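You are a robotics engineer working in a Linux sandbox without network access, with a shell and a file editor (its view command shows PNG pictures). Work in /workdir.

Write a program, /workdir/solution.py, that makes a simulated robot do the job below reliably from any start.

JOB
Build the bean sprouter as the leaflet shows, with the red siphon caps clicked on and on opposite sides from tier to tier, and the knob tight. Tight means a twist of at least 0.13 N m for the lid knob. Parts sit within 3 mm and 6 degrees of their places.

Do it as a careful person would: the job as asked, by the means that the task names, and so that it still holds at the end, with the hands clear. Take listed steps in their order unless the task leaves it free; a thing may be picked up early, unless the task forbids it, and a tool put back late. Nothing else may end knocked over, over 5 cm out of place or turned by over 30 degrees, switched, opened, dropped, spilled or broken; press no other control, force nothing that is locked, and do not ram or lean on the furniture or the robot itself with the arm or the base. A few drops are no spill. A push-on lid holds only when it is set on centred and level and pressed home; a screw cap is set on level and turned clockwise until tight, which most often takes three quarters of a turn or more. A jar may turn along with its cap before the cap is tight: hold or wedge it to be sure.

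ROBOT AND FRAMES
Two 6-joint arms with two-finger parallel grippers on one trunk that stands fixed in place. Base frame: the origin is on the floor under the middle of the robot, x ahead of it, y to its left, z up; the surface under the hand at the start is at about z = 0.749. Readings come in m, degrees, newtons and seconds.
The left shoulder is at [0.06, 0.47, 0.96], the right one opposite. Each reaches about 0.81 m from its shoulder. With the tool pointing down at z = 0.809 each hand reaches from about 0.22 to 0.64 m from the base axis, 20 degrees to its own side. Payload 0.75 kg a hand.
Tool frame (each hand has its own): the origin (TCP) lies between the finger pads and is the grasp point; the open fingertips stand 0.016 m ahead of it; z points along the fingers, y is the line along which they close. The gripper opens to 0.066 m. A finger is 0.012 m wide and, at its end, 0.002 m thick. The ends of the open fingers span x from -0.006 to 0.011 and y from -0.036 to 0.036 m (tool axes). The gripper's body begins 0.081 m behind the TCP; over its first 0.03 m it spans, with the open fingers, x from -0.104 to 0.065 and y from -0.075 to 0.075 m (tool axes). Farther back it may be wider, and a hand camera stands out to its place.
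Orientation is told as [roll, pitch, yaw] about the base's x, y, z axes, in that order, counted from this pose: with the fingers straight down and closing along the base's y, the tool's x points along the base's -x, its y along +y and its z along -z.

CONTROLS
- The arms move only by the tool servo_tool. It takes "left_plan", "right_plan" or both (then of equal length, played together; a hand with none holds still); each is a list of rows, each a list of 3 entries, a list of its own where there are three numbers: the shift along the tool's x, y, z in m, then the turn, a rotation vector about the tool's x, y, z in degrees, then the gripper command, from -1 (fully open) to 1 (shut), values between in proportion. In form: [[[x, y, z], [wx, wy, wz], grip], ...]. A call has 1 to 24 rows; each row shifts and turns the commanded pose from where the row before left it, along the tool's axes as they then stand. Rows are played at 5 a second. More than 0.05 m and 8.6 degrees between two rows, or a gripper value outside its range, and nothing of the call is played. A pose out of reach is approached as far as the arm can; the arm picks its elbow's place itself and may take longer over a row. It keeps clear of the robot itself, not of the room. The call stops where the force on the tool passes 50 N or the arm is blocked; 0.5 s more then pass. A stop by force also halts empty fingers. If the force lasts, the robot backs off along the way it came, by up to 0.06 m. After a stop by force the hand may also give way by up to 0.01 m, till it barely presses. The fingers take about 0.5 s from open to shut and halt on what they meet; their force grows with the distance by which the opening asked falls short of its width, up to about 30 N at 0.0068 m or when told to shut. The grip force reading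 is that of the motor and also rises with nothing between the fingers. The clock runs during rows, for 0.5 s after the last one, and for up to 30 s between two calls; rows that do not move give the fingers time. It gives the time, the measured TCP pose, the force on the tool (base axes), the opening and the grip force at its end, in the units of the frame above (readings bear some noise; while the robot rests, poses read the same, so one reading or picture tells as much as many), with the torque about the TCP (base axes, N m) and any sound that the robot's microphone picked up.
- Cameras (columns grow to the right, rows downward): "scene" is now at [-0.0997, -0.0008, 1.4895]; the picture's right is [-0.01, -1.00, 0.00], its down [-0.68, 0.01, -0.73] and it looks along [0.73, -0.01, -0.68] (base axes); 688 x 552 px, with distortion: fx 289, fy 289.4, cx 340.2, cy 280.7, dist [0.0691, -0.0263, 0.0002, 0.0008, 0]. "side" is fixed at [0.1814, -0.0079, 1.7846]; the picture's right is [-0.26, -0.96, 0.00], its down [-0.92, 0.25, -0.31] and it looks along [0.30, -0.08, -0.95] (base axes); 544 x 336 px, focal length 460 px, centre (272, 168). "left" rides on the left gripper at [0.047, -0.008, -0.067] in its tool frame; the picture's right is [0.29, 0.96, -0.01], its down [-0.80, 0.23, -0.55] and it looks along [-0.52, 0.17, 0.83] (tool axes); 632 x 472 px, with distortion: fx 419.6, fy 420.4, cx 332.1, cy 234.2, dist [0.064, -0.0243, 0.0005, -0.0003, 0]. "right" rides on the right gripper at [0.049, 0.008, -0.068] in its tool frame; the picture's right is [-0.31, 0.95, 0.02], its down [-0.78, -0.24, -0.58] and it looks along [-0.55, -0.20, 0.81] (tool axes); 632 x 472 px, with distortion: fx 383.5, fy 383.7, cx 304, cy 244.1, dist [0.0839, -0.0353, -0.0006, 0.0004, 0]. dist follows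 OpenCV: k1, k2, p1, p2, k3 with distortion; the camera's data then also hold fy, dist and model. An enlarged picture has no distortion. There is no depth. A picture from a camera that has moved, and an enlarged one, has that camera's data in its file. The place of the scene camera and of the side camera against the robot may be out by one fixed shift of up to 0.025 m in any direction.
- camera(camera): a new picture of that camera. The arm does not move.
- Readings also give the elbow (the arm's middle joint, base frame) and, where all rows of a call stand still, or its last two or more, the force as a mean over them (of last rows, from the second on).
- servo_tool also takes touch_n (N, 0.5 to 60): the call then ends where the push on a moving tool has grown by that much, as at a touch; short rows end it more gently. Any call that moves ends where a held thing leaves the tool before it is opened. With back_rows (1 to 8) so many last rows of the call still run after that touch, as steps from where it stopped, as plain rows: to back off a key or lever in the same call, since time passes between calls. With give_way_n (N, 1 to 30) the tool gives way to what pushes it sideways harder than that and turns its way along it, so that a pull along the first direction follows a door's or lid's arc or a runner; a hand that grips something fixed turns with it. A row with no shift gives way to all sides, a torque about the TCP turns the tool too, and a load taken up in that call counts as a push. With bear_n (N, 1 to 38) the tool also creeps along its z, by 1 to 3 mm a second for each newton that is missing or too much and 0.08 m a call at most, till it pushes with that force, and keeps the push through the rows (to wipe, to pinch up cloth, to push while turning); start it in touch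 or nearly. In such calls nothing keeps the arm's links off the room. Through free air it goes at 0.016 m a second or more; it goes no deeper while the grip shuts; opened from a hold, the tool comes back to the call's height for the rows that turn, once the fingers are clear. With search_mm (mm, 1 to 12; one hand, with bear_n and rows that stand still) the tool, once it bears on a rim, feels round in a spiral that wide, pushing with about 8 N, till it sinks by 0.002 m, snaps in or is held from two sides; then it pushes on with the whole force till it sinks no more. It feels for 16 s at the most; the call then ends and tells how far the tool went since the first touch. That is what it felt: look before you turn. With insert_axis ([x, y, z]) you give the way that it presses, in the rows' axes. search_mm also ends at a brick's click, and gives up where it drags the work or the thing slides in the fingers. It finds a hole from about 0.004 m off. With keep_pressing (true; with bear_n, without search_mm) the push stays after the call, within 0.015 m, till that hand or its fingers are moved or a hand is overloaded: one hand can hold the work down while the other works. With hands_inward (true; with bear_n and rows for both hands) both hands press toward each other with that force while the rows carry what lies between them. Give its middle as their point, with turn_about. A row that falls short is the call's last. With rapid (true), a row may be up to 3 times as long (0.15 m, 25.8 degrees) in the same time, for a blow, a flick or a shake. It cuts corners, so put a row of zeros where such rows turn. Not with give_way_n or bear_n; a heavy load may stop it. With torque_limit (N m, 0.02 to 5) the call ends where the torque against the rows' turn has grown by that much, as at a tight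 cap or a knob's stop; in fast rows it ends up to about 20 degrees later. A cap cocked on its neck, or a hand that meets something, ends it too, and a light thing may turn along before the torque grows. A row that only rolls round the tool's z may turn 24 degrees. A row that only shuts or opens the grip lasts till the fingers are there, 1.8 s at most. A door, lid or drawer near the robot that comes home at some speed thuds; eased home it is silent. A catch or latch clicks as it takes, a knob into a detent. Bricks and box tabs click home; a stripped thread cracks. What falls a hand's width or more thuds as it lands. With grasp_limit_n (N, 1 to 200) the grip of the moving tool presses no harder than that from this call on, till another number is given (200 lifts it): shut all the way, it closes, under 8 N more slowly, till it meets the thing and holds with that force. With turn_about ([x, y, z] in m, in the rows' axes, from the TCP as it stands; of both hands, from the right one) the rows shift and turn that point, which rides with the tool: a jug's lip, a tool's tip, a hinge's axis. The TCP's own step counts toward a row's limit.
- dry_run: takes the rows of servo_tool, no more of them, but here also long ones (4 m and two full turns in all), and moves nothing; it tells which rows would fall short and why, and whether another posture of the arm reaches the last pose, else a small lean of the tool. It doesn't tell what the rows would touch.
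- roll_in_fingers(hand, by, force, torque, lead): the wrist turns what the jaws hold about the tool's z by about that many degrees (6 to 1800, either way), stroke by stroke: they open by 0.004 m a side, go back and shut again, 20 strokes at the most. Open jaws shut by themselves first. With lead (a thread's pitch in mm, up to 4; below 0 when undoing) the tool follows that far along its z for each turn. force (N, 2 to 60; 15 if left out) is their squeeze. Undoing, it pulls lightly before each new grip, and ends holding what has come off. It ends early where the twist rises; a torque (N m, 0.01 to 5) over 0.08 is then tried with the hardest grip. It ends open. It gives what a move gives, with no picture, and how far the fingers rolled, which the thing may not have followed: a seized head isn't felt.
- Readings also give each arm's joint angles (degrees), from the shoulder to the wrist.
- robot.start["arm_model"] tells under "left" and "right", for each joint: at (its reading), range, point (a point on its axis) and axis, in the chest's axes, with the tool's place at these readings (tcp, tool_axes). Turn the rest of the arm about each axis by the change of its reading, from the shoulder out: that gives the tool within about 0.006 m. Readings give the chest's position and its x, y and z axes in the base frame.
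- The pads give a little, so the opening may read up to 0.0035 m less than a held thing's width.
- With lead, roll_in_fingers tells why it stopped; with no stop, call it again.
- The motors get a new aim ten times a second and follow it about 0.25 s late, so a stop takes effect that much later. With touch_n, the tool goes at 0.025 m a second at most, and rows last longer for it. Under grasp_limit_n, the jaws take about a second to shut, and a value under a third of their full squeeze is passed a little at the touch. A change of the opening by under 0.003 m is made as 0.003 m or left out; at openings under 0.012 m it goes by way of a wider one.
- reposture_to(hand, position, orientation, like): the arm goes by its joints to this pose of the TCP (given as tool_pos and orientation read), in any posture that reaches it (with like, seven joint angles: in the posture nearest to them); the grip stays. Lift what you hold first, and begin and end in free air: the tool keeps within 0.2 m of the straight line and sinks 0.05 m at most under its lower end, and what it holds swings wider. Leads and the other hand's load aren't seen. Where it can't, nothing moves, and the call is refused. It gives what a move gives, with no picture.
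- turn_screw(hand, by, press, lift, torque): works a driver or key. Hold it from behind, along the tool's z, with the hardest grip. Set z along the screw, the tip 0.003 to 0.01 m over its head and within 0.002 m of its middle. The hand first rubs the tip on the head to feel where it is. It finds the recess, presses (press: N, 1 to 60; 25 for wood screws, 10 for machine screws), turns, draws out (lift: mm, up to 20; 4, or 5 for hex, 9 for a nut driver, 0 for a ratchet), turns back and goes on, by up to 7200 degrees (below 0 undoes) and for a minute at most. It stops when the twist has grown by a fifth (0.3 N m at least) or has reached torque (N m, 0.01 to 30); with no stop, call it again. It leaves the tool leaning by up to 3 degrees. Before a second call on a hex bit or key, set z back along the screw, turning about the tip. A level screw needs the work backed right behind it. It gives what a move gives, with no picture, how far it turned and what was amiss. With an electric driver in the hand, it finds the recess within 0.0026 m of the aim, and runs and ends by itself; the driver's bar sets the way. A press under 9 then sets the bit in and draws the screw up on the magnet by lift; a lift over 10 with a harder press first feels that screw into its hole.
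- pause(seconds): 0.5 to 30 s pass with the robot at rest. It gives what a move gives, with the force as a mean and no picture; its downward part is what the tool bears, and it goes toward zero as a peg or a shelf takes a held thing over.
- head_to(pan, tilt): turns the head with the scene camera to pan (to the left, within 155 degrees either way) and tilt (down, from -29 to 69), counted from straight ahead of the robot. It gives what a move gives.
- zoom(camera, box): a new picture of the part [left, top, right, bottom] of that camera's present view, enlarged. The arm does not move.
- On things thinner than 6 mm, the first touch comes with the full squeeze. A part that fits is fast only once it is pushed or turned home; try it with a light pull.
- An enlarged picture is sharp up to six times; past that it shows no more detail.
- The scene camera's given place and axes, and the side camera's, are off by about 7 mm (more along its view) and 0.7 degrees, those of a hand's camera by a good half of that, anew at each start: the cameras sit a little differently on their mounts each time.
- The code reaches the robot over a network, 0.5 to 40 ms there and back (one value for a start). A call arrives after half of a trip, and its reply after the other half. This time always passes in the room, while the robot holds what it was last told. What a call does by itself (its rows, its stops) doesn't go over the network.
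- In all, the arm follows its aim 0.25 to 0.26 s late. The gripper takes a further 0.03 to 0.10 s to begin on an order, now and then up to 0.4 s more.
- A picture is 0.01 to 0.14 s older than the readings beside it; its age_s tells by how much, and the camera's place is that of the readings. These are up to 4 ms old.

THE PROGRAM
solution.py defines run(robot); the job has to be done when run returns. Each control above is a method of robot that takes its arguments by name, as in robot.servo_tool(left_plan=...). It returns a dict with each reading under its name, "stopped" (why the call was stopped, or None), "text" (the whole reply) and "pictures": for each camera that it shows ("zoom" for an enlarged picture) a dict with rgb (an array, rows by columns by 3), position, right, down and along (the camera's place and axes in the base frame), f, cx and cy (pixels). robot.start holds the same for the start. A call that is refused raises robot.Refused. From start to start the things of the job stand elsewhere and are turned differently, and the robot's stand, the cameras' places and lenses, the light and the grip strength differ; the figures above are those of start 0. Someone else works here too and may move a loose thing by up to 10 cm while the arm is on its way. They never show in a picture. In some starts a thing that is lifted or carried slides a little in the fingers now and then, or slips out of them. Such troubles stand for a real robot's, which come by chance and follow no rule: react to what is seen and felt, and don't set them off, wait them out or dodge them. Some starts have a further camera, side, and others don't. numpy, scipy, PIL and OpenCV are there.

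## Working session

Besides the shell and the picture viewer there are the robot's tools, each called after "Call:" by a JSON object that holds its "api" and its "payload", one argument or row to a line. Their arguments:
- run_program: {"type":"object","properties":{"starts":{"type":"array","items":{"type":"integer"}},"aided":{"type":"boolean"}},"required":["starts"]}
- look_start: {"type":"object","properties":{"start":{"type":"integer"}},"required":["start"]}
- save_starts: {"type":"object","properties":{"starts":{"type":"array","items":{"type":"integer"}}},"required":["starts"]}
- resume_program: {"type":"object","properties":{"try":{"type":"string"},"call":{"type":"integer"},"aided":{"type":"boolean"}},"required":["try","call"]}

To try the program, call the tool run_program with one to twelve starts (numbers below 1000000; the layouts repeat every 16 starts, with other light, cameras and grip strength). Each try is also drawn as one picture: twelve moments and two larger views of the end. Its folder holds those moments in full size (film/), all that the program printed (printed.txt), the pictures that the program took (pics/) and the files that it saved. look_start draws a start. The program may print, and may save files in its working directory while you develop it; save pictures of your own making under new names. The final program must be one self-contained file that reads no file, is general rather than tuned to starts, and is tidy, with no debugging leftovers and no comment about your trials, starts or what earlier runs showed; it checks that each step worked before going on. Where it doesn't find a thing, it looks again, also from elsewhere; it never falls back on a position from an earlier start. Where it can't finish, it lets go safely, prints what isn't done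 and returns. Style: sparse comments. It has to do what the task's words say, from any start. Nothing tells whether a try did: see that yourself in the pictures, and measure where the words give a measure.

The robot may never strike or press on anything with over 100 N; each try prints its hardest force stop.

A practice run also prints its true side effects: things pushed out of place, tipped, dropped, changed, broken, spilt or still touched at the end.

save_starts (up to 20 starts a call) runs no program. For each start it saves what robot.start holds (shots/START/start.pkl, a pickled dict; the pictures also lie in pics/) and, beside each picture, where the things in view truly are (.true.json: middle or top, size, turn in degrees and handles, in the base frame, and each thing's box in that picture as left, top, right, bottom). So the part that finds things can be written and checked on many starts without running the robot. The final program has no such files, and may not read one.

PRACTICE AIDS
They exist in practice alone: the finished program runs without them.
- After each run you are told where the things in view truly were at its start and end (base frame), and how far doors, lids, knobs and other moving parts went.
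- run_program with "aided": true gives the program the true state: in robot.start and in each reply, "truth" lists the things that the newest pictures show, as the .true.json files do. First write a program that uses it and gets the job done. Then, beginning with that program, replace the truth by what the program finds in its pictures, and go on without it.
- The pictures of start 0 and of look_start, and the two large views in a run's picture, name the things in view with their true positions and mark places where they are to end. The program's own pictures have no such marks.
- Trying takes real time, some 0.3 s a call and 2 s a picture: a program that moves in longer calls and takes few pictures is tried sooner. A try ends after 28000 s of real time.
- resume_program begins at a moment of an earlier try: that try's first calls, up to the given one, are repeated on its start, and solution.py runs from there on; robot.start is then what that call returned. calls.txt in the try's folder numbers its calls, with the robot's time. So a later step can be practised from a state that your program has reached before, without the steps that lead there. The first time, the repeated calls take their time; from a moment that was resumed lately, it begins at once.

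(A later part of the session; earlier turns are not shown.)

View /workdir/runs/002_start0/pics/001_zoom.png

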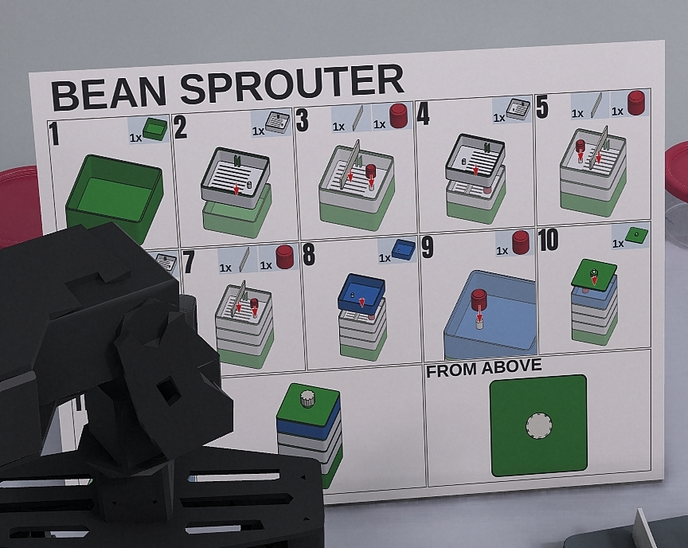

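View /workdir/runs/002_start0/pics/003_zoom.png

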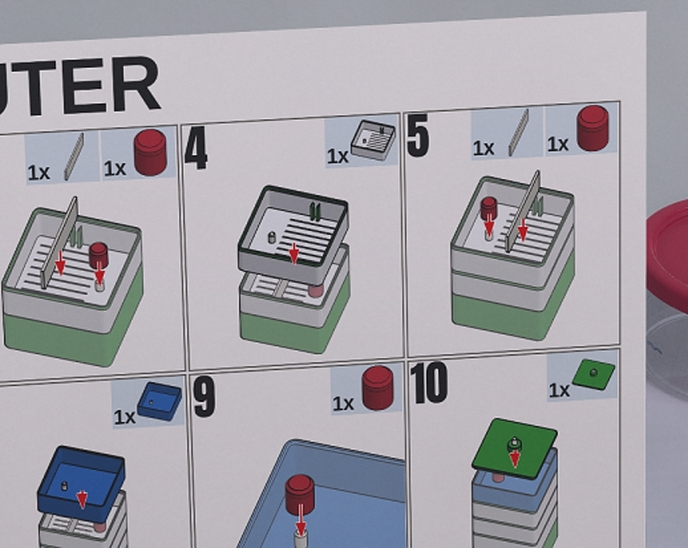

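View /workdir/runs/002_start0/pics/006_zoom.png

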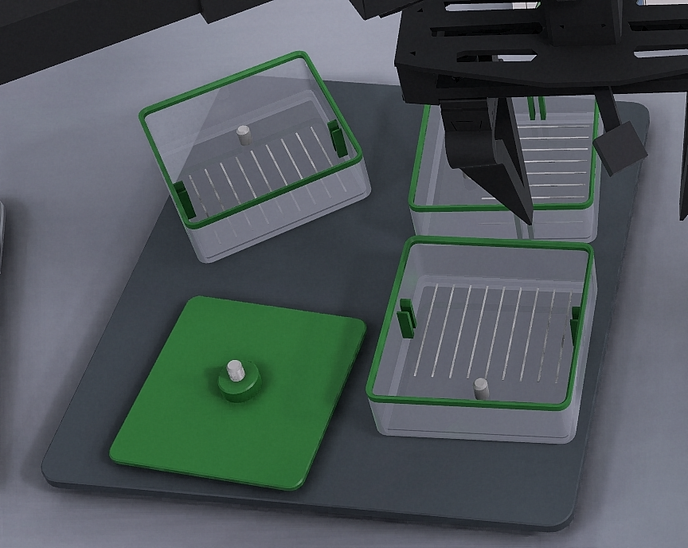

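View /workdir/runs/002_start0/pics/007_zoom.png

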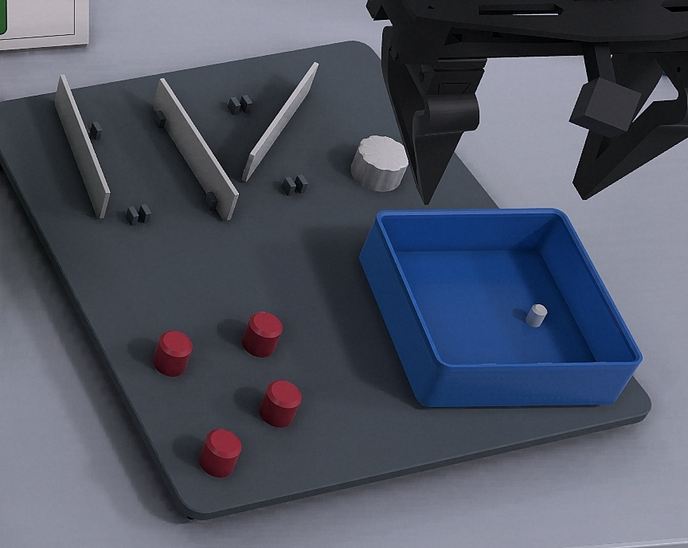

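View /workdir/runs/002_start0/film.png

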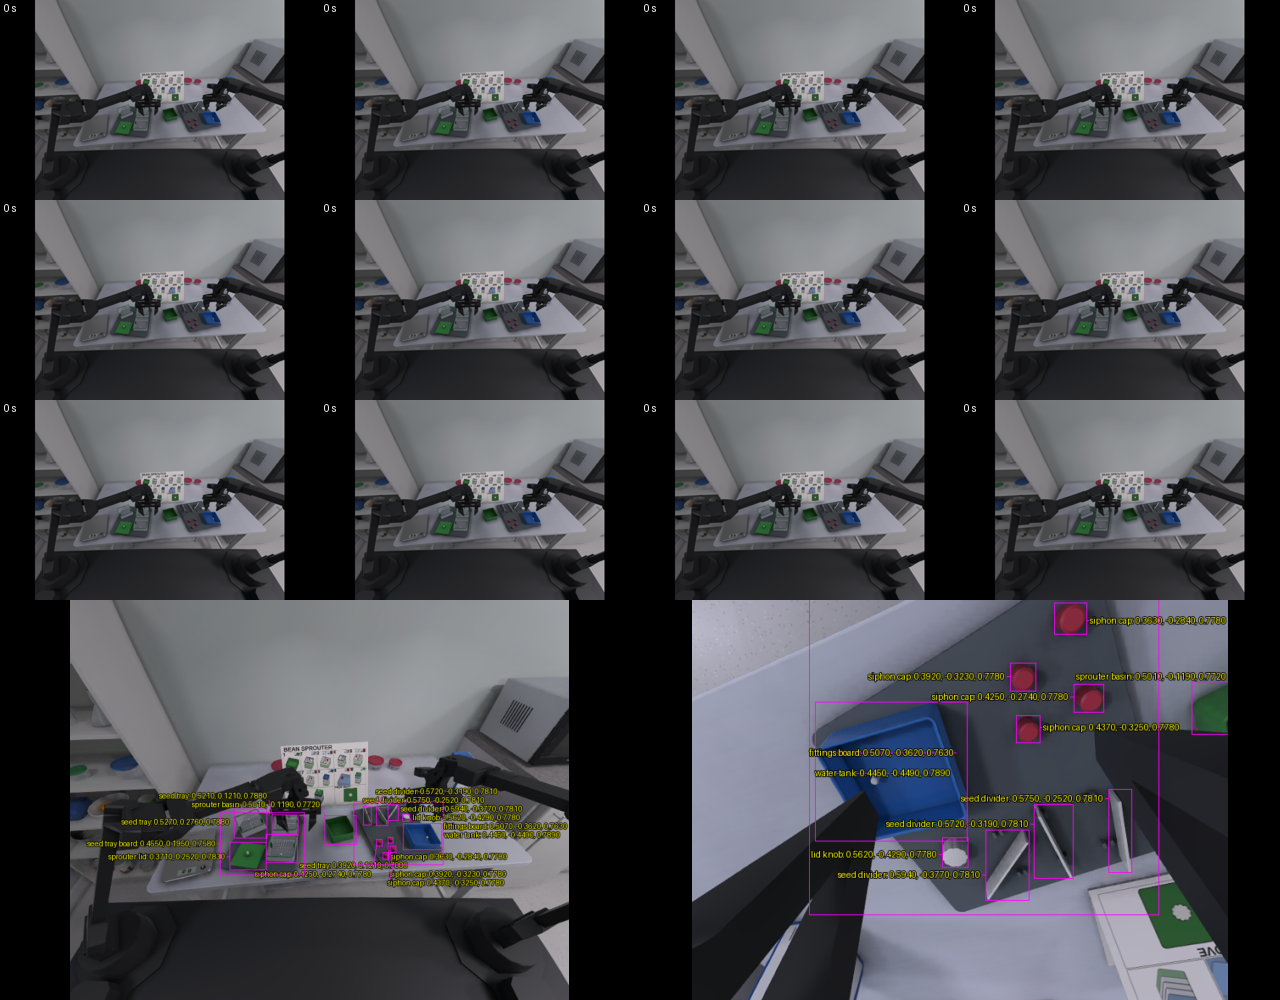

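```bash
cd /workdir; cat > look.py <<'E'
import json,pickle,numpy as np,glob
from PIL import Image
for s in range(16):
    d=pickle.load(open(f'shots/{s}/start.pkl','rb'))
    th={}
    for f in glob.glob(f'shots/{s}/pics/*.true.json'):
        for t in json.load(open(f))['things']:
            th[(t['name'],tuple(t['centre']))]=t
    print('start',s,d['left_tool_pos'],d['right_tool_pos'],d['head pan, tilt'],d['chest position'],list(d['pictures']),[ (p['rgb'].shape,p['f']) for p in d['pictures'].values()])
    for k in sorted(th):
        t=th[k]; 
        if s<4 or t['name'] in('sprouter basin',): print('   ',t['name'],t['centre'],t['size'],t['yaw'],t['tilt'],t['foot_top_z'],{a:b for a,b in t.items() if a not in('name','centre','size','yaw','tilt','foot_top_z','box')})
ims=[Image.fromarray(pickle.load(open(f'shots/{s}/start.pkl','rb'))['pictures']['scene']['rgb']) for s in range(16)]
for k in range(2):
    M=Image.new('RGB',(2*800,4*400))
    for i in range(8):
        im=ims[k*8+i]; w,h=im.size
        M.paste(im.crop((w//2-240,h//2-110,w//2+240,h//2+130)).resize((800,400),Image.LANCZOS),((i%2)*800,(i//2)*400))
    M.save(f'pics/m{k}.png')
E
python3 look.py
```

```text
start 0 [0.3501, 0.0495, 0.9655] [0.3639, -0.3589, 0.9909] [-0.4, 42.8] [0.0001, 0.0, 0.96] ['scene', 'right', 'left', 'side'] [((552, 688, 3), 289.0), ((472, 632, 3), 383.5), ((472, 632, 3), 419.6), ((336, 544, 3), 459.5)]
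    fittings board [0.507, -0.362, 0.763] [0.269, 0.298, 0.029] -77.0 0 [0.749, 0.777] {}
    lid knob [0.562, -0.429, 0.778] [0.029, 0.029, 0.019] 116.0 0 [0.769, 0.788] {}
    seed divider [0.572, -0.319, 0.781] [0.003, 0.099, 0.025] 103.0 0 [0.769, 0.794] {}
    seed divider [0.575, -0.252, 0.781] [0.003, 0.099, 0.025] 95.0 0 [0.769, 0.794] {}
    seed divider [0.594, -0.377, 0.781] [0.003, 0.099, 0.025] -128.0 0 [0.769, 0.794] {}
    seed tray [0.392, 0.121, 0.788] [0.106, 0.106, 0.04] 176.0 0 [0.768, 0.808] {}
    seed tray [0.521, 0.121, 0.788] [0.106, 0.106, 0.04] 91.0 0 [0.768, 0.808] {}
    seed tray [0.527, 0.276, 0.788] [0.106, 0.106, 0.04] 31.0 0 [0.768, 0.809] {}
    seed tray board [0.455, 0.195, 0.758] [0.282, 0.297, 0.02] -96.0 0 [0.749, 0.768] {}
    siphon cap [0.363, -0.284, 0.778] [0.017, 0.017, 0.019] 17.0 0 [0.769, 0.788] {}
    siphon cap [0.392, -0.323, 0.778] [0.017, 0.017, 0.019] -41.0 0 [0.769, 0.788] {}
    siphon cap [0.425, -0.274, 0.778] [0.017, 0.017, 0.019] -115.0 0 [0.769, 0.788] {}
    siphon cap [0.437, -0.325, 0.778] [0.017, 0.017, 0.019] 171.0 0 [0.769, 0.788] {}
    sprouter basin [0.501, -0.119, 0.772] [0.106, 0.106, 0.046] 106.0 0 [0.749, 0.795] {}
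    sprouter lid [0.371, 0.252, 0.783] [0.106, 0.106, 0.03] -100.0 0 [0.768, 0.798] {}
    water tank [0.445, -0.449, 0.789] [0.106, 0.106, 0.04] -90.0 0 [0.769, 0.809] {}
start 1 [0.354, -0.0136, 0.9644] [0.3277, -0.4959, 1.0469] [-7.3, 56.1] [0.0001, 0.0001, 0.96] ['scene', 'right', 'left', 'side'] [((552, 688, 3), 344.0), ((472, 632, 3), 374.6), ((472, 632, 3), 370.9), ((336, 544, 3), 447.7)]
    fittings board [0.458, -0.45, 0.762] [0.261, 0.289, 0.028] -84.0 0 [0.748, 0.776] {}
    lid knob [0.496, -0.532, 0.777] [0.028, 0.028, 0.019] -26.0 0 [0.767, 0.786] {}
    seed divider [0.509, -0.449, 0.779] [0.003, 0.096, 0.024] 77.0 0 [0.767, 0.792] {}
    seed divider [0.512, -0.352, 0.779] [0.003, 0.096, 0.024] -94.0 0 [0.767, 0.792] {}
    seed divider [0.527, -0.397, 0.779] [0.003, 0.096, 0.024] 76.0 0 [0.767, 0.792] {}
    seed tray [0.418, 0.076, 0.789] [0.103, 0.103, 0.039] -33.0 0 [0.769, 0.808] {}
    seed tray [0.43, 0.224, 0.789] [0.103, 0.103, 0.039] -61.0 0 [0.769, 0.808] {}
    seed tray [0.596, 0.183, 0.789] [0.103, 0.103, 0.039] -34.0 0 [0.769, 0.808] {}
    seed tray board [0.511, 0.134, 0.759] [0.296, 0.301, 0.021] -98.0 0 [0.748, 0.769] {}
    siphon cap [0.324, -0.363, 0.777] [0.017, 0.017, 0.019] -21.0 0 [0.767, 0.786] {}
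    siphon cap [0.363, -0.391, 0.777] [0.017, 0.017, 0.019] 33.0 0 [0.767, 0.786] {}
    siphon cap [0.387, -0.356, 0.777] [0.017, 0.017, 0.019] 151.0 0 [0.767, 0.786] {}
    siphon cap [0.411, -0.393, 0.777] [0.017, 0.017, 0.019] -73.0 0 [0.767, 0.786] {}
    sprouter basin [0.448, -0.24, 0.77] [0.103, 0.103, 0.045] 1.0 0 [0.748, 0.793] {}
    sprouter lid [0.418, -0.5, 0.782] [0.103, 0.103, 0.029] 159.0 0 [0.767, 0.796] {}
    water tank [0.583, 0.03, 0.789] [0.103, 0.103, 0.039] -104.0 0 [0.769, 0.808] {}
start 2 [0.3502, 0.0532, 1.0244] [0.3575, -0.2175, 1.036] [2.4, 50.5] [-0.0002, -0.0001, 0.96] ['scene', 'right', 'left', 'side'] [((552, 688, 3), 271.2), ((472, 632, 3), 364.4), ((472, 632, 3), 395.8), ((336, 544, 3), 461.6)]
    fittings board [0.395, -0.3, 0.756] [0.283, 0.313, 0.03] -94.0 0 [0.741, 0.771] {}
    lid knob [0.46, -0.402, 0.772] [0.03, 0.03, 0.02] 78.0 0 [0.762, 0.782] {}
    seed divider [0.447, -0.279, 0.775] [0.003, 0.104, 0.026] -52.0 0 [0.762, 0.788] {}
    seed divider [0.456, -0.353, 0.775] [0.003, 0.104, 0.026] 89.0 0 [0.762, 0.788] {}
    seed divider [0.475, -0.224, 0.775] [0.003, 0.104, 0.026] 86.0 0 [0.762, 0.788] {}
    seed tray [0.325, 0.323, 0.783] [0.111, 0.111, 0.042] 98.0 0 [0.762, 0.804] {}
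    seed tray [0.333, 0.175, 0.783] [0.111, 0.111, 0.042] 70.0 0 [0.762, 0.804] {}
    seed tray [0.477, 0.322, 0.783] [0.111, 0.111, 0.042] 158.0 0 [0.762, 0.804] {}
    seed tray board [0.409, 0.248, 0.751] [0.26, 0.322, 0.021] -97.0 0 [0.741, 0.762] {}
    siphon cap [0.288, -0.255, 0.772] [0.018, 0.018, 0.02] -53.0 0 [0.762, 0.782] {}
    siphon cap [0.302, -0.17, 0.772] [0.018, 0.018, 0.02] -86.0 0 [0.762, 0.782] {}
    siphon cap [0.352, -0.178, 0.772] [0.018, 0.018, 0.02] 95.0 0 [0.762, 0.782] {}
    siphon cap [0.37, -0.222, 0.772] [0.018, 0.018, 0.02] -52.0 0 [0.762, 0.782] {}
    sprouter basin [0.426, -0.062, 0.765] [0.111, 0.111, 0.048] 164.0 0 [0.741, 0.789] {}
    sprouter lid [0.326, -0.364, 0.778] [0.111, 0.111, 0.031] 75.0 0 [0.762, 0.793] {}
    water tank [0.485, 0.185, 0.783] [0.111, 0.111, 0.042] -18.0 0 [0.762, 0.804] {}
start 3 [0.3525, 0.0362, 0.9992] [0.4196, -0.3167, 1.0295] [-6.1, 51.0] [0.0, 0.0, 0.9601] ['scene', 'right', 'left', 'side'] [((552, 688, 3), 313.4), ((472, 632, 3), 418.3), ((472, 632, 3), 426.6), ((336, 544, 3), 461.6)]
    fittings board [0.425, -0.331, 0.755] [0.268, 0.296, 0.029] -95.0 0 [0.741, 0.769] {}
    lid knob [0.475, -0.433, 0.77] [0.029, 0.029, 0.019] -171.0 0 [0.761, 0.78] {}
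    seed divider [0.493, -0.335, 0.773] [0.003, 0.098, 0.025] 99.0 0 [0.761, 0.786] {}
    seed divider [0.503, -0.302, 0.773] [0.003, 0.098, 0.025] 116.0 0 [0.761, 0.786] {}
    seed divider [0.514, -0.258, 0.773] [0.003, 0.098, 0.025] 103.0 0 [0.761, 0.786] {}
    seed tray [0.377, 0.33, 0.782] [0.105, 0.105, 0.04] 169.0 0 [0.762, 0.802] {}
    seed tray [0.499, 0.175, 0.782] [0.105, 0.105, 0.04] 76.0 0 [0.762, 0.802] {}
    seed tray [0.531, 0.324, 0.782] [0.105, 0.105, 0.04] 38.0 0 [0.762, 0.802] {}
    seed tray board [0.447, 0.265, 0.751] [0.278, 0.303, 0.022] -98.0 0 [0.741, 0.762] {}
    siphon cap [0.311, -0.289, 0.77] [0.017, 0.017, 0.019] 73.0 0 [0.761, 0.78] {}
    siphon cap [0.346, -0.21, 0.77] [0.017, 0.017, 0.019] -83.0 0 [0.761, 0.78] {}
    siphon cap [0.384, -0.205, 0.77] [0.017, 0.017, 0.019] -58.0 0 [0.761, 0.78] {}
    siphon cap [0.385, -0.256, 0.77] [0.017, 0.017, 0.019] -119.0 0 [0.761, 0.78] {}
    sprouter basin [0.507, -0.047, 0.764] [0.105, 0.105, 0.046] -14.0 0 [0.741, 0.786] {}
    sprouter lid [0.328, -0.394, 0.775] [0.105, 0.105, 0.03] -86.0 0 [0.761, 0.79] {}
    water tank [0.369, 0.197, 0.782] [0.105, 0.105, 0.04] -9.0 0 [0.762, 0.802] {}
start 4 [0.2894, 0.0205, 1.0463] [0.3226, -0.2663, 1.0993] [-6.1, 50.4] [-0.0001, 0.0, 0.96] ['scene', 'right', 'left', 'side'] [((552, 688, 3), 320.9), ((472, 632, 3), 347.8), ((472, 632, 3), 430.2), ((336, 544, 3), 461.6)]
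    sprouter basin [0.505, -0.048, 0.774] [0.116, 0.116, 0.051] -168.0 0 [0.748, 0.799] {}
start 5 [0.2875, 0.0384, 1.0571] [0.338, -0.3747, 1.0834] [-7.0, 63.1] [0.0, 0.0001, 0.9599] ['scene', 'right', 'left', 'side'] [((552, 688, 3), 289.9), ((472, 632, 3), 388.9), ((472, 632, 3), 363.2), ((336, 544, 3), 391.3)]
    sprouter basin [0.523, -0.116, 0.772] [0.117, 0.117, 0.051] 44.0 0 [0.746, 0.797] {}
start 6 [0.3886, 0.1533, 0.973] [0.3232, -0.1444, 1.0446] [3.4, 57.3] [0.0, -0.0, 0.9599] ['scene', 'right', 'left', 'side'] [((552, 688, 3), 341.8), ((472, 632, 3), 337.5), ((472, 632, 3), 330.4), ((336, 544, 3), 461.6)]
    sprouter basin [0.547, 0.002, 0.779] [0.11, 0.11, 0.048] 120.0 0 [0.755, 0.803] {}
start 7 [0.2888, -0.0227, 0.9575] [0.363, -0.4429, 1.0907] [-4.4, 48.9] [-0.0, 0.0001, 0.96] ['scene', 'right', 'left', 'side'] [((552, 688, 3), 349.7), ((472, 632, 3), 368.2), ((472, 632, 3), 404.5), ((336, 544, 3), 461.6)]
    sprouter basin [0.483, -0.13, 0.764] [0.104, 0.104, 0.046] -23.0 0 [0.741, 0.787] {}
start 8 [0.3465, 0.073, 0.9759] [0.3456, -0.2358, 1.0694] [4.0, 57.2] [0.0, 0.0, 0.9599] ['scene', 'right', 'left', 'side'] [((552, 688, 3), 292.4), ((472, 632, 3), 395.2), ((472, 632, 3), 400.3), ((336, 544, 3), 415.6)]
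    sprouter basin [0.531, 0.052, 0.782] [0.114, 0.114, 0.05] 104.0 0 [0.757, 0.807] {}
start 9 [0.2899, 0.0123, 1.033] [0.3587, -0.4052, 1.0123] [-7.9, 54.2] [-0.0001, 0.0002, 0.9599] ['scene', 'right', 'left', 'side'] [((552, 688, 3), 298.9), ((472, 632, 3), 348.4), ((472, 632, 3), 352.1), ((336, 544, 3), 449.5)]
    sprouter basin [0.469, -0.155, 0.777] [0.106, 0.106, 0.046] -163.0 0 [0.754, 0.8] {}
start 10 [0.3224, 0.1473, 1.0372] [0.3222, -0.1478, 1.0629] [0.6, 50.3] [0.0002, -0.0, 0.96] ['scene', 'right', 'left', 'side'] [((552, 688, 3), 325.2), ((472, 632, 3), 403.5), ((472, 632, 3), 344.4), ((336, 544, 3), 403.5)]
    sprouter basin [0.398, 0.054, 0.773] [0.104, 0.104, 0.046] 128.0 0 [0.75, 0.795] {}
start 11 [0.3244, 0.1431, 1.0393] [0.3786, -0.1778, 0.9972] [9.0, 59.5] [-0.0001, -0.0001, 0.9598] ['scene', 'right', 'left', 'side'] [((552, 688, 3), 293.2), ((472, 632, 3), 441.0), ((472, 632, 3), 347.7), ((336, 544, 3), 338.4)]
    sprouter basin [0.461, 0.086, 0.769] [0.111, 0.111, 0.048] 45.0 0 [0.744, 0.793] {}
start 12 [0.3504, 0.0528, 1.0156] [0.4188, -0.2953, 1.0276] [-2.1, 59.2] [0.0001, 0.0, 0.9599] ['scene', 'right', 'left', 'side'] [((552, 688, 3), 261.8), ((472, 632, 3), 378.3), ((472, 632, 3), 351.6), ((336, 544, 3), 363.6)]
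    sprouter basin [0.434, 0.033, 0.773] [0.109, 0.109, 0.048] 30.0 0 [0.75, 0.797] {}
start 13 [0.3491, 0.0569, 0.9979] [0.353, -0.2243, 1.0244] [-0.5, 56.7] [-0.0001, -0.0001, 0.9599] ['scene', 'right', 'left', 'side'] [((552, 688, 3), 263.2), ((472, 632, 3), 396.8), ((472, 632, 3), 360.9), ((336, 544, 3), 461.6)]
    sprouter basin [0.43, -0.012, 0.777] [0.105, 0.105, 0.046] 89.0 0 [0.754, 0.8] {}
start 14 [0.3365, 0.1118, 1.008] [0.3451, -0.2363, 1.0668] [-0.2, 41.3] [-0.0001, -0.0, 0.9602] ['scene', 'right', 'left', 'side'] [((552, 688, 3), 352.2), ((472, 632, 3), 417.6), ((472, 632, 3), 364.1), ((336, 544, 3), 461.6)]
    sprouter basin [0.547, -0.011, 0.772] [0.106, 0.106, 0.046] 46.0 0 [0.749, 0.795] {}
start 15 [0.3479, 0.065, 1.001] [0.3677, -0.1992, 1.0116] [-10.4, 45.3] [-0.0, -0.0, 0.9599] ['scene', 'right', 'left', 'side'] [((552, 688, 3), 278.0), ((472, 632, 3), 358.3), ((472, 632, 3), 376.3), ((336, 544, 3), 401.1)]
    sprouter basin [0.454, -0.054, 0.777] [0.102, 0.102, 0.045] 9.0 0 [0.754, 0.799] {}
```

View /workdir/pics/m0.png

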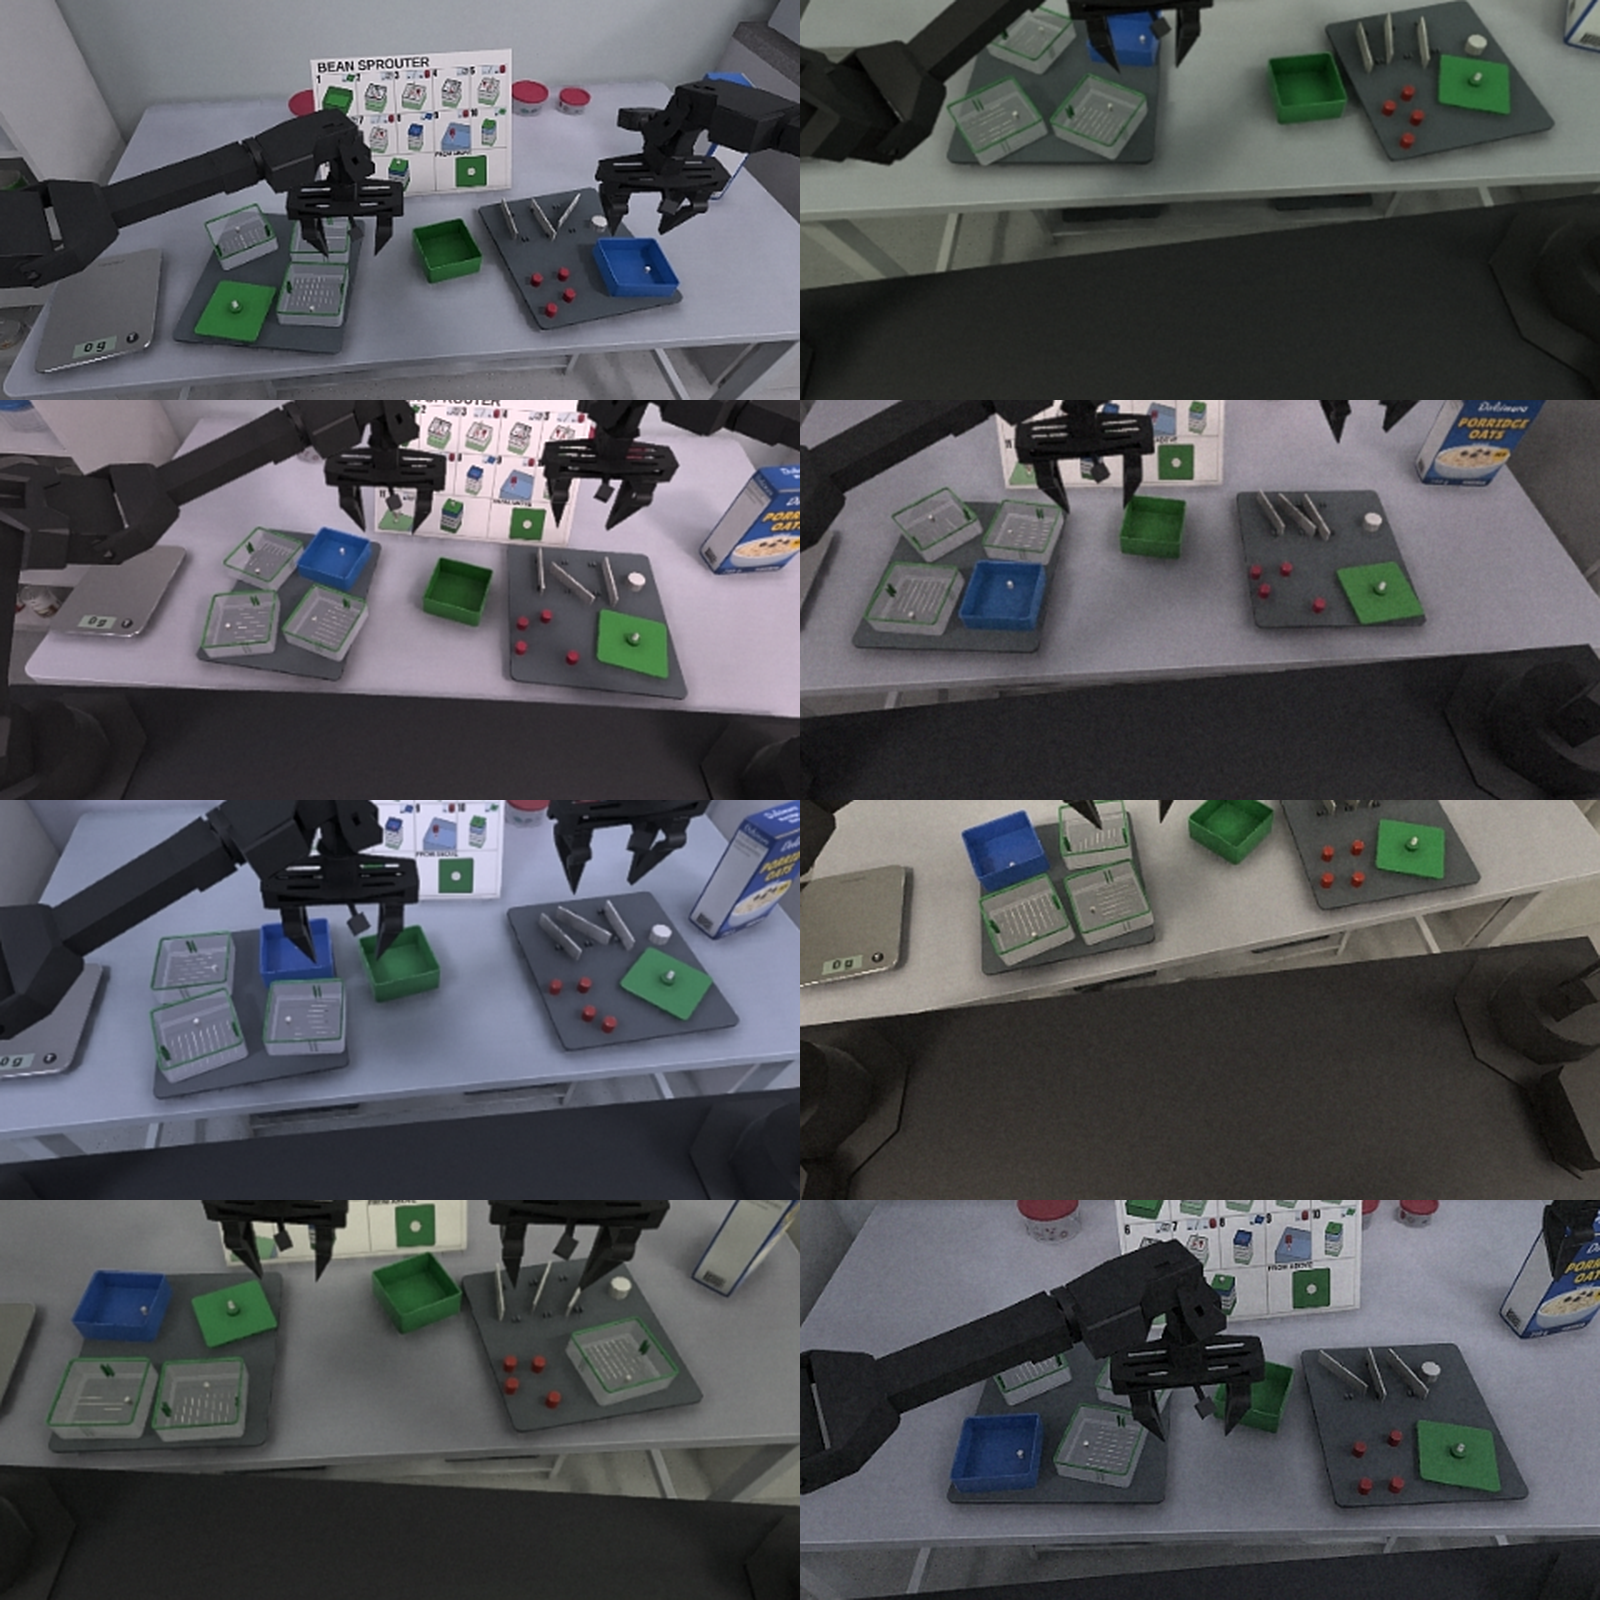

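View /workdir/pics/m1.png

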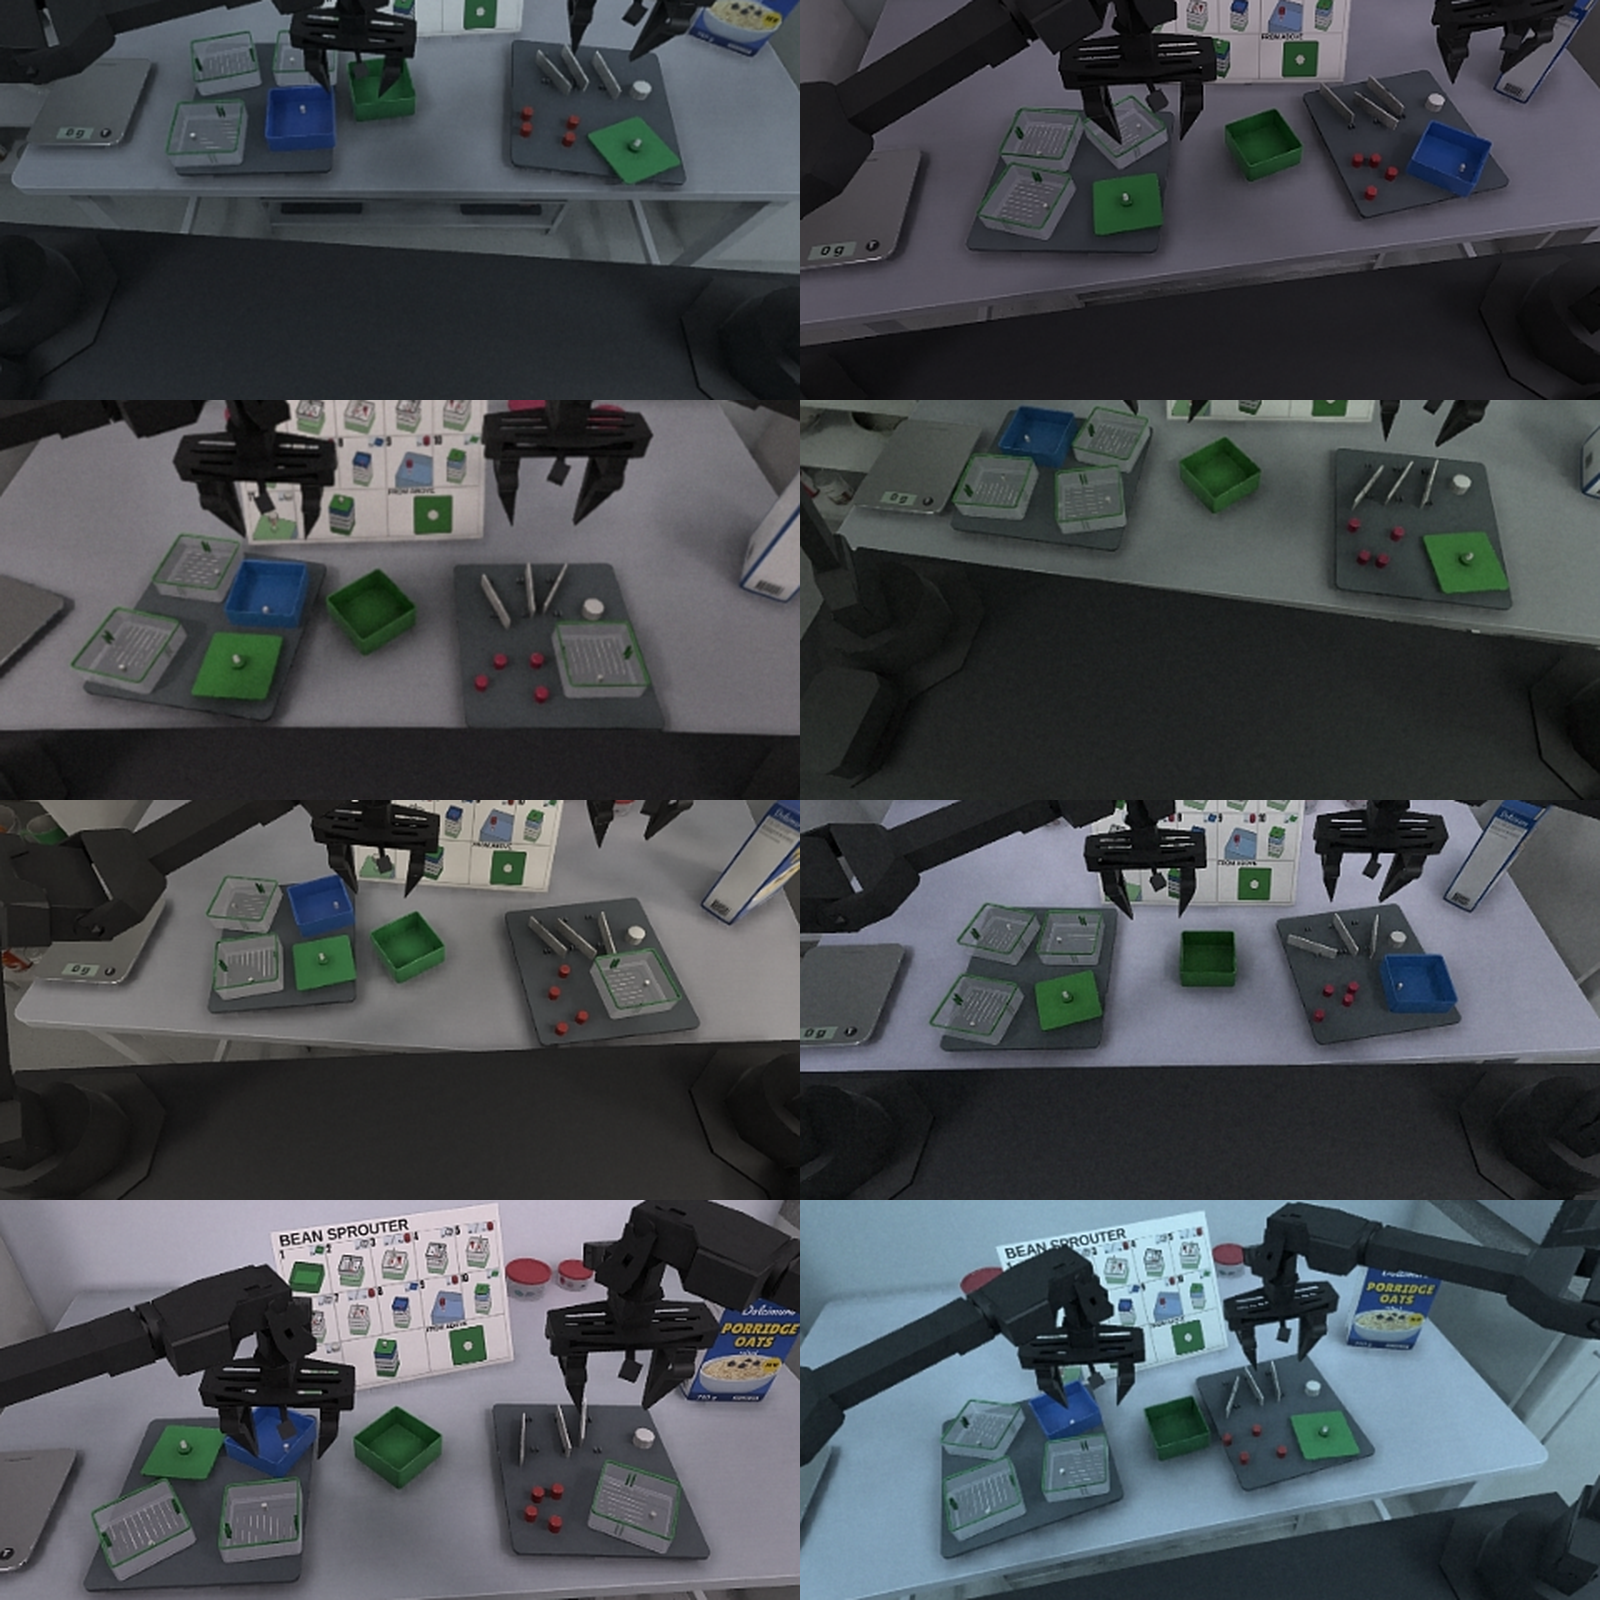

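```bash
cd /workdir
cat > solution.py <<'E'
import numpy as np, time
from scipy.spatial.transform import Rotation as Ro
R0=np.diag([-1.,1,-1])
def pose(r,h):
    return np.array(r[h+'_tool_pos']),Ro.from_euler('xyz',r[h+'_orientation'],degrees=True).as_matrix()@R0
def show(r,h,tag=''):
    print(tag,r['t'],r[h+'_tool_pos'],r[h+'_orientation'],r[h+'_force'],r[h+'_torque'],r[h+'_joint angles'],r[h+'_gripper_width'],r['stopped'],list(r['pictures']))
def run(robot):
    h='right'
    show(robot.start,h)
    r=robot.servo_tool(right_plan=[[[0,0,0],[0,0,0],-1]])
    print(r['text']); print([k for k in r])
    for i in range(3):
        r=robot.servo_tool(right_plan=[[[0,0,0],[0,0,0],-1]]); show(r,h,'zero')
    r=robot.servo_tool(right_plan=[[[0,0,0.02],[0,0,0],-1]]*4); show(r,h,'down80')
    for i in range(2):
        r=robot.servo_tool(right_plan=[[[0,0,0],[0,0,0],-1]]); show(r,h,'zero')
    r=robot.pause(seconds=2); show(r,h,'pause'); print(r['text'])
    for ax in range(3):
        for sg in (1,-1):
            for i in range(8):
                d=[0,0,0]; d[ax]=sg*0.001
                r=robot.servo_tool(right_plan=[[d,[0,0,0],-1]]); show(r,h,f'ax{ax} {sg}')
    r=robot.dry_run(right_plan=[[[-0.4,0,0],[0,0,0],-1]]); print(r['text'],[k for k in r])
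    r=robot.camera(camera='right'); print(r['text'],[k for k in r])
    for g in (-0.5,0,0.5,0.8,1):
        r=robot.servo_tool(right_plan=[[[0,0,0],[0,0,0],g]]); show(r,h,f'grip{g}'); print(r['right_grip_force'])
        r=robot.camera(camera='right')
E
```

```text
(no output)
```

Call:
{"api": "run_program", "payload": {
  "starts": [0],
  "aided": true
}}

```text
start 0: the program ran to its end; ended at 47 s after 68 calls; force stops 0; side effects: none; picture: runs/003_start0/film.png
truly, at the start (base frame, m): sprouter basin middle [0.501, -0.119, 0.772], turned 106.0 degrees; seed tray middle [0.527, 0.276, 0.788], turned 31.0 degrees; seed divider middle [0.575, -0.252, 0.781], turned 95.0 degrees; seed tray middle [0.521, 0.121, 0.788], turned 91.0 degrees; seed divider middle [0.572, -0.319, 0.781], turned 103.0 degrees; seed tray middle [0.392, 0.121, 0.788], turned 176.0 degrees; seed divider middle [0.594, -0.377, 0.781], turned -128.0 degrees; water tank middle [0.445, -0.449, 0.789], turned -90.0 degrees; sprouter lid middle [0.371, 0.252, 0.783], turned -100.0 degrees; siphon cap middle [0.363, -0.284, 0.778], turned 17.0 degrees; siphon cap middle [0.392, -0.323, 0.778], turned -41.0 degrees; siphon cap middle [0.425, -0.274, 0.778], turned -115.0 degrees; siphon cap middle [0.437, -0.325, 0.778], turned 171.0 degrees; lid knob middle [0.562, -0.429, 0.778], turned 116.0 degrees; fittings board middle [0.507, -0.362, 0.763], turned -77.0 degrees; seed tray board middle [0.455, 0.195, 0.758], turned -96.0 degrees
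truly, at the end (base frame, m): sprouter basin middle [0.501, -0.119, 0.772], turned 106.0 degrees; seed tray middle [0.527, 0.276, 0.788], turned 31.0 degrees; seed divider middle [0.575, -0.252, 0.781], turned 95.0 degrees; seed tray middle [0.521, 0.121, 0.788], turned 91.0 degrees; seed divider middle [0.572, -0.319, 0.781], turned 103.0 degrees; seed tray middle [0.392, 0.121, 0.788], turned 176.0 degrees; seed divider middle [0.594, -0.377, 0.781], turned -128.0 degrees; water tank middle [0.445, -0.449, 0.789], turned -90.0 degrees; sprouter lid middle [0.371, 0.252, 0.783], turned -100.0 degrees; siphon cap middle [0.363, -0.284, 0.778], turned 17.0 degrees; siphon cap middle [0.392, -0.323, 0.778], turned -41.0 degrees; siphon cap middle [0.425, -0.274, 0.778], turned -115.0 degrees; siphon cap middle [0.437, -0.325, 0.778], turned 171.0 degrees; lid knob middle [0.562, -0.429, 0.778], turned 116.0 degrees; fittings board middle [0.507, -0.362, 0.763], turned -77.0 degrees; seed tray board middle [0.455, 0.195, 0.758], turned -96.0 degrees
, 0.9095] [0.1, -0.2, 0.1] [0.5, 1.1, 2.4] [-0.06, 0.13, -0.02] [20.1, 0.9, 0.0, 119.1, 0.0, 59.8, 20.0] 0.066 None []
ax2 1 37.0 [0.3652, -0.3583, 0.9086] [0.1, -0.2, 0.1] [0.9, 0.8, 3.6] [-0.05, 0.13, -0.01] [20.1, 1.0, 0.0, 119.1, 0.0, 59.7, 20.0] 0.066 None []
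ax2 -1 37.8 [0.3652, -0.3583, 0.9086] [0.1, -0.2, 0.1] [0.0, 0.2, 1.7] [0.02, -0.04, -0.02] [20.1, 1.0, 0.0, 119.1, 0.0, 59.7, 20.0] 0.066 None []
ax2 -1 38.5 [0.365, -0.3584, 0.9086] [0.1, -0.2, 0.1] [-0.4, 0.7, 0.7] [0.05, -0.11, -0.03] [20.1, 1.0, 0.0, 119.1, 0.0, 59.7, 20.0] 0.066 None []
ax2 -1 39.2 [0.3643, -0.3586, 0.9086] [0.0, 0.0, 0.1] [-0.3, -0.5, -0.2] [0.07, -0.14, -0.02] [20.1, 1.0, 0.0, 119.1, 0.0, 59.9, 20.0] 0.066 None []
ax2 -1 39.9 [0.3637, -0.3588, 0.9085] [-0.1, 0.2, 0.1] [-1.1, -0.9, 0.3] [0.02, -0.11, -0.01] [20.1, 1.0, 0.0, 119.1, 0.0, 60.1, 20.0] 0.066 None []
ax2 -1 40.6 [0.3632, -0.3589, 0.9085] [-0.1, 0.4, 0.1] [-1.2, -0.4, -1.5] [0.05, -0.08, -0.03] [20.1, 1.0, 0.0, 119.1, 0.0, 60.3, 20.0] 0.066 None []
ax2 -1 41.4 [0.3632, -0.3589, 0.9085] [-0.1, 0.4, 0.1] [-1.5, 0.1, -0.2] [0.05, -0.12, 0.0] [20.1, 1.0, 0.0, 119.1, 0.0, 60.3, 20.0] 0.066 None []
ax2 -1 42.1 [0.3627, -0.3593, 0.9086] [-0.2, 0.5, 0.1] [-1.0, -0.8, -1.7] [0.07, -0.13, 0.0] [20.1, 1.0, 0.0, 119.1, 0.0, 60.5, 20.0] 0.066 None []
ax2 -1 42.8 [0.362, -0.3593, 0.9085] [-0.3, 0.7, 0.1] [-1.2, -0.8, -2.0] [0.06, -0.11, -0.03] [20.1, 1.0, 0.0, 119.1, 0.0, 60.7, 20.0] 0.066 None []
right hand would fall short: row 1 (row 1: the arm is stretched; short by 0.128 m and 0.0 degrees; no clear posture reaches the last pose from here) ['stopped', 'text', 'right hand would fall short', 'truth', 'pictures']
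taken ['stopped', 'text', 'taken', 'truth', 'pictures']
grip-0.5 43.8 [0.3619, -0.3593, 0.9085] [-0.3, 0.7, 0.1] [-0.5, 0.0, -2.3] [0.01, -0.14, -0.02] [20.1, 1.0, 0.0, 119.1, 0.0, 60.7, 20.0] 0.0499 None []
0.0
grip0 44.5 [0.3619, -0.3593, 0.9085] [-0.3, 0.7, 0.1] [-0.9, -0.4, -0.5] [-0.03, -0.15, -0.03] [20.1, 1.0, 0.0, 119.1, 0.0, 60.7, 20.0] 0.0329 None []
0.1
grip0.5 45.4 [0.3619, -0.3593, 0.9085] [-0.3, 0.7, 0.1] [-1.7, -0.3, -2.1] [0.02, -0.13, -0.01] [20.1, 1.0, 0.0, 119.1, 0.0, 60.7, 20.0] 0.0161 None []
0.0
grip0.8 46.4 [0.3619, -0.3593, 0.9085] [-0.3, 0.7, 0.1] [-2.3, 0.1, -0.8] [0.04, -0.11, -0.02] [20.1, 1.0, 0.0, 119.1, 0.0, 60.7, 20.0] 0.0059 None []
0.0
grip1 47.3 [0.362, -0.3593, 0.9085] [-0.3, 0.7, 0.1] [-1.3, 0.8, -1.1] [0.03, -0.12, -0.02] [20.1, 1.0, 0.0, 119.1, 0.0, 60.7, 20.0] 0.0 None []
22.9
```

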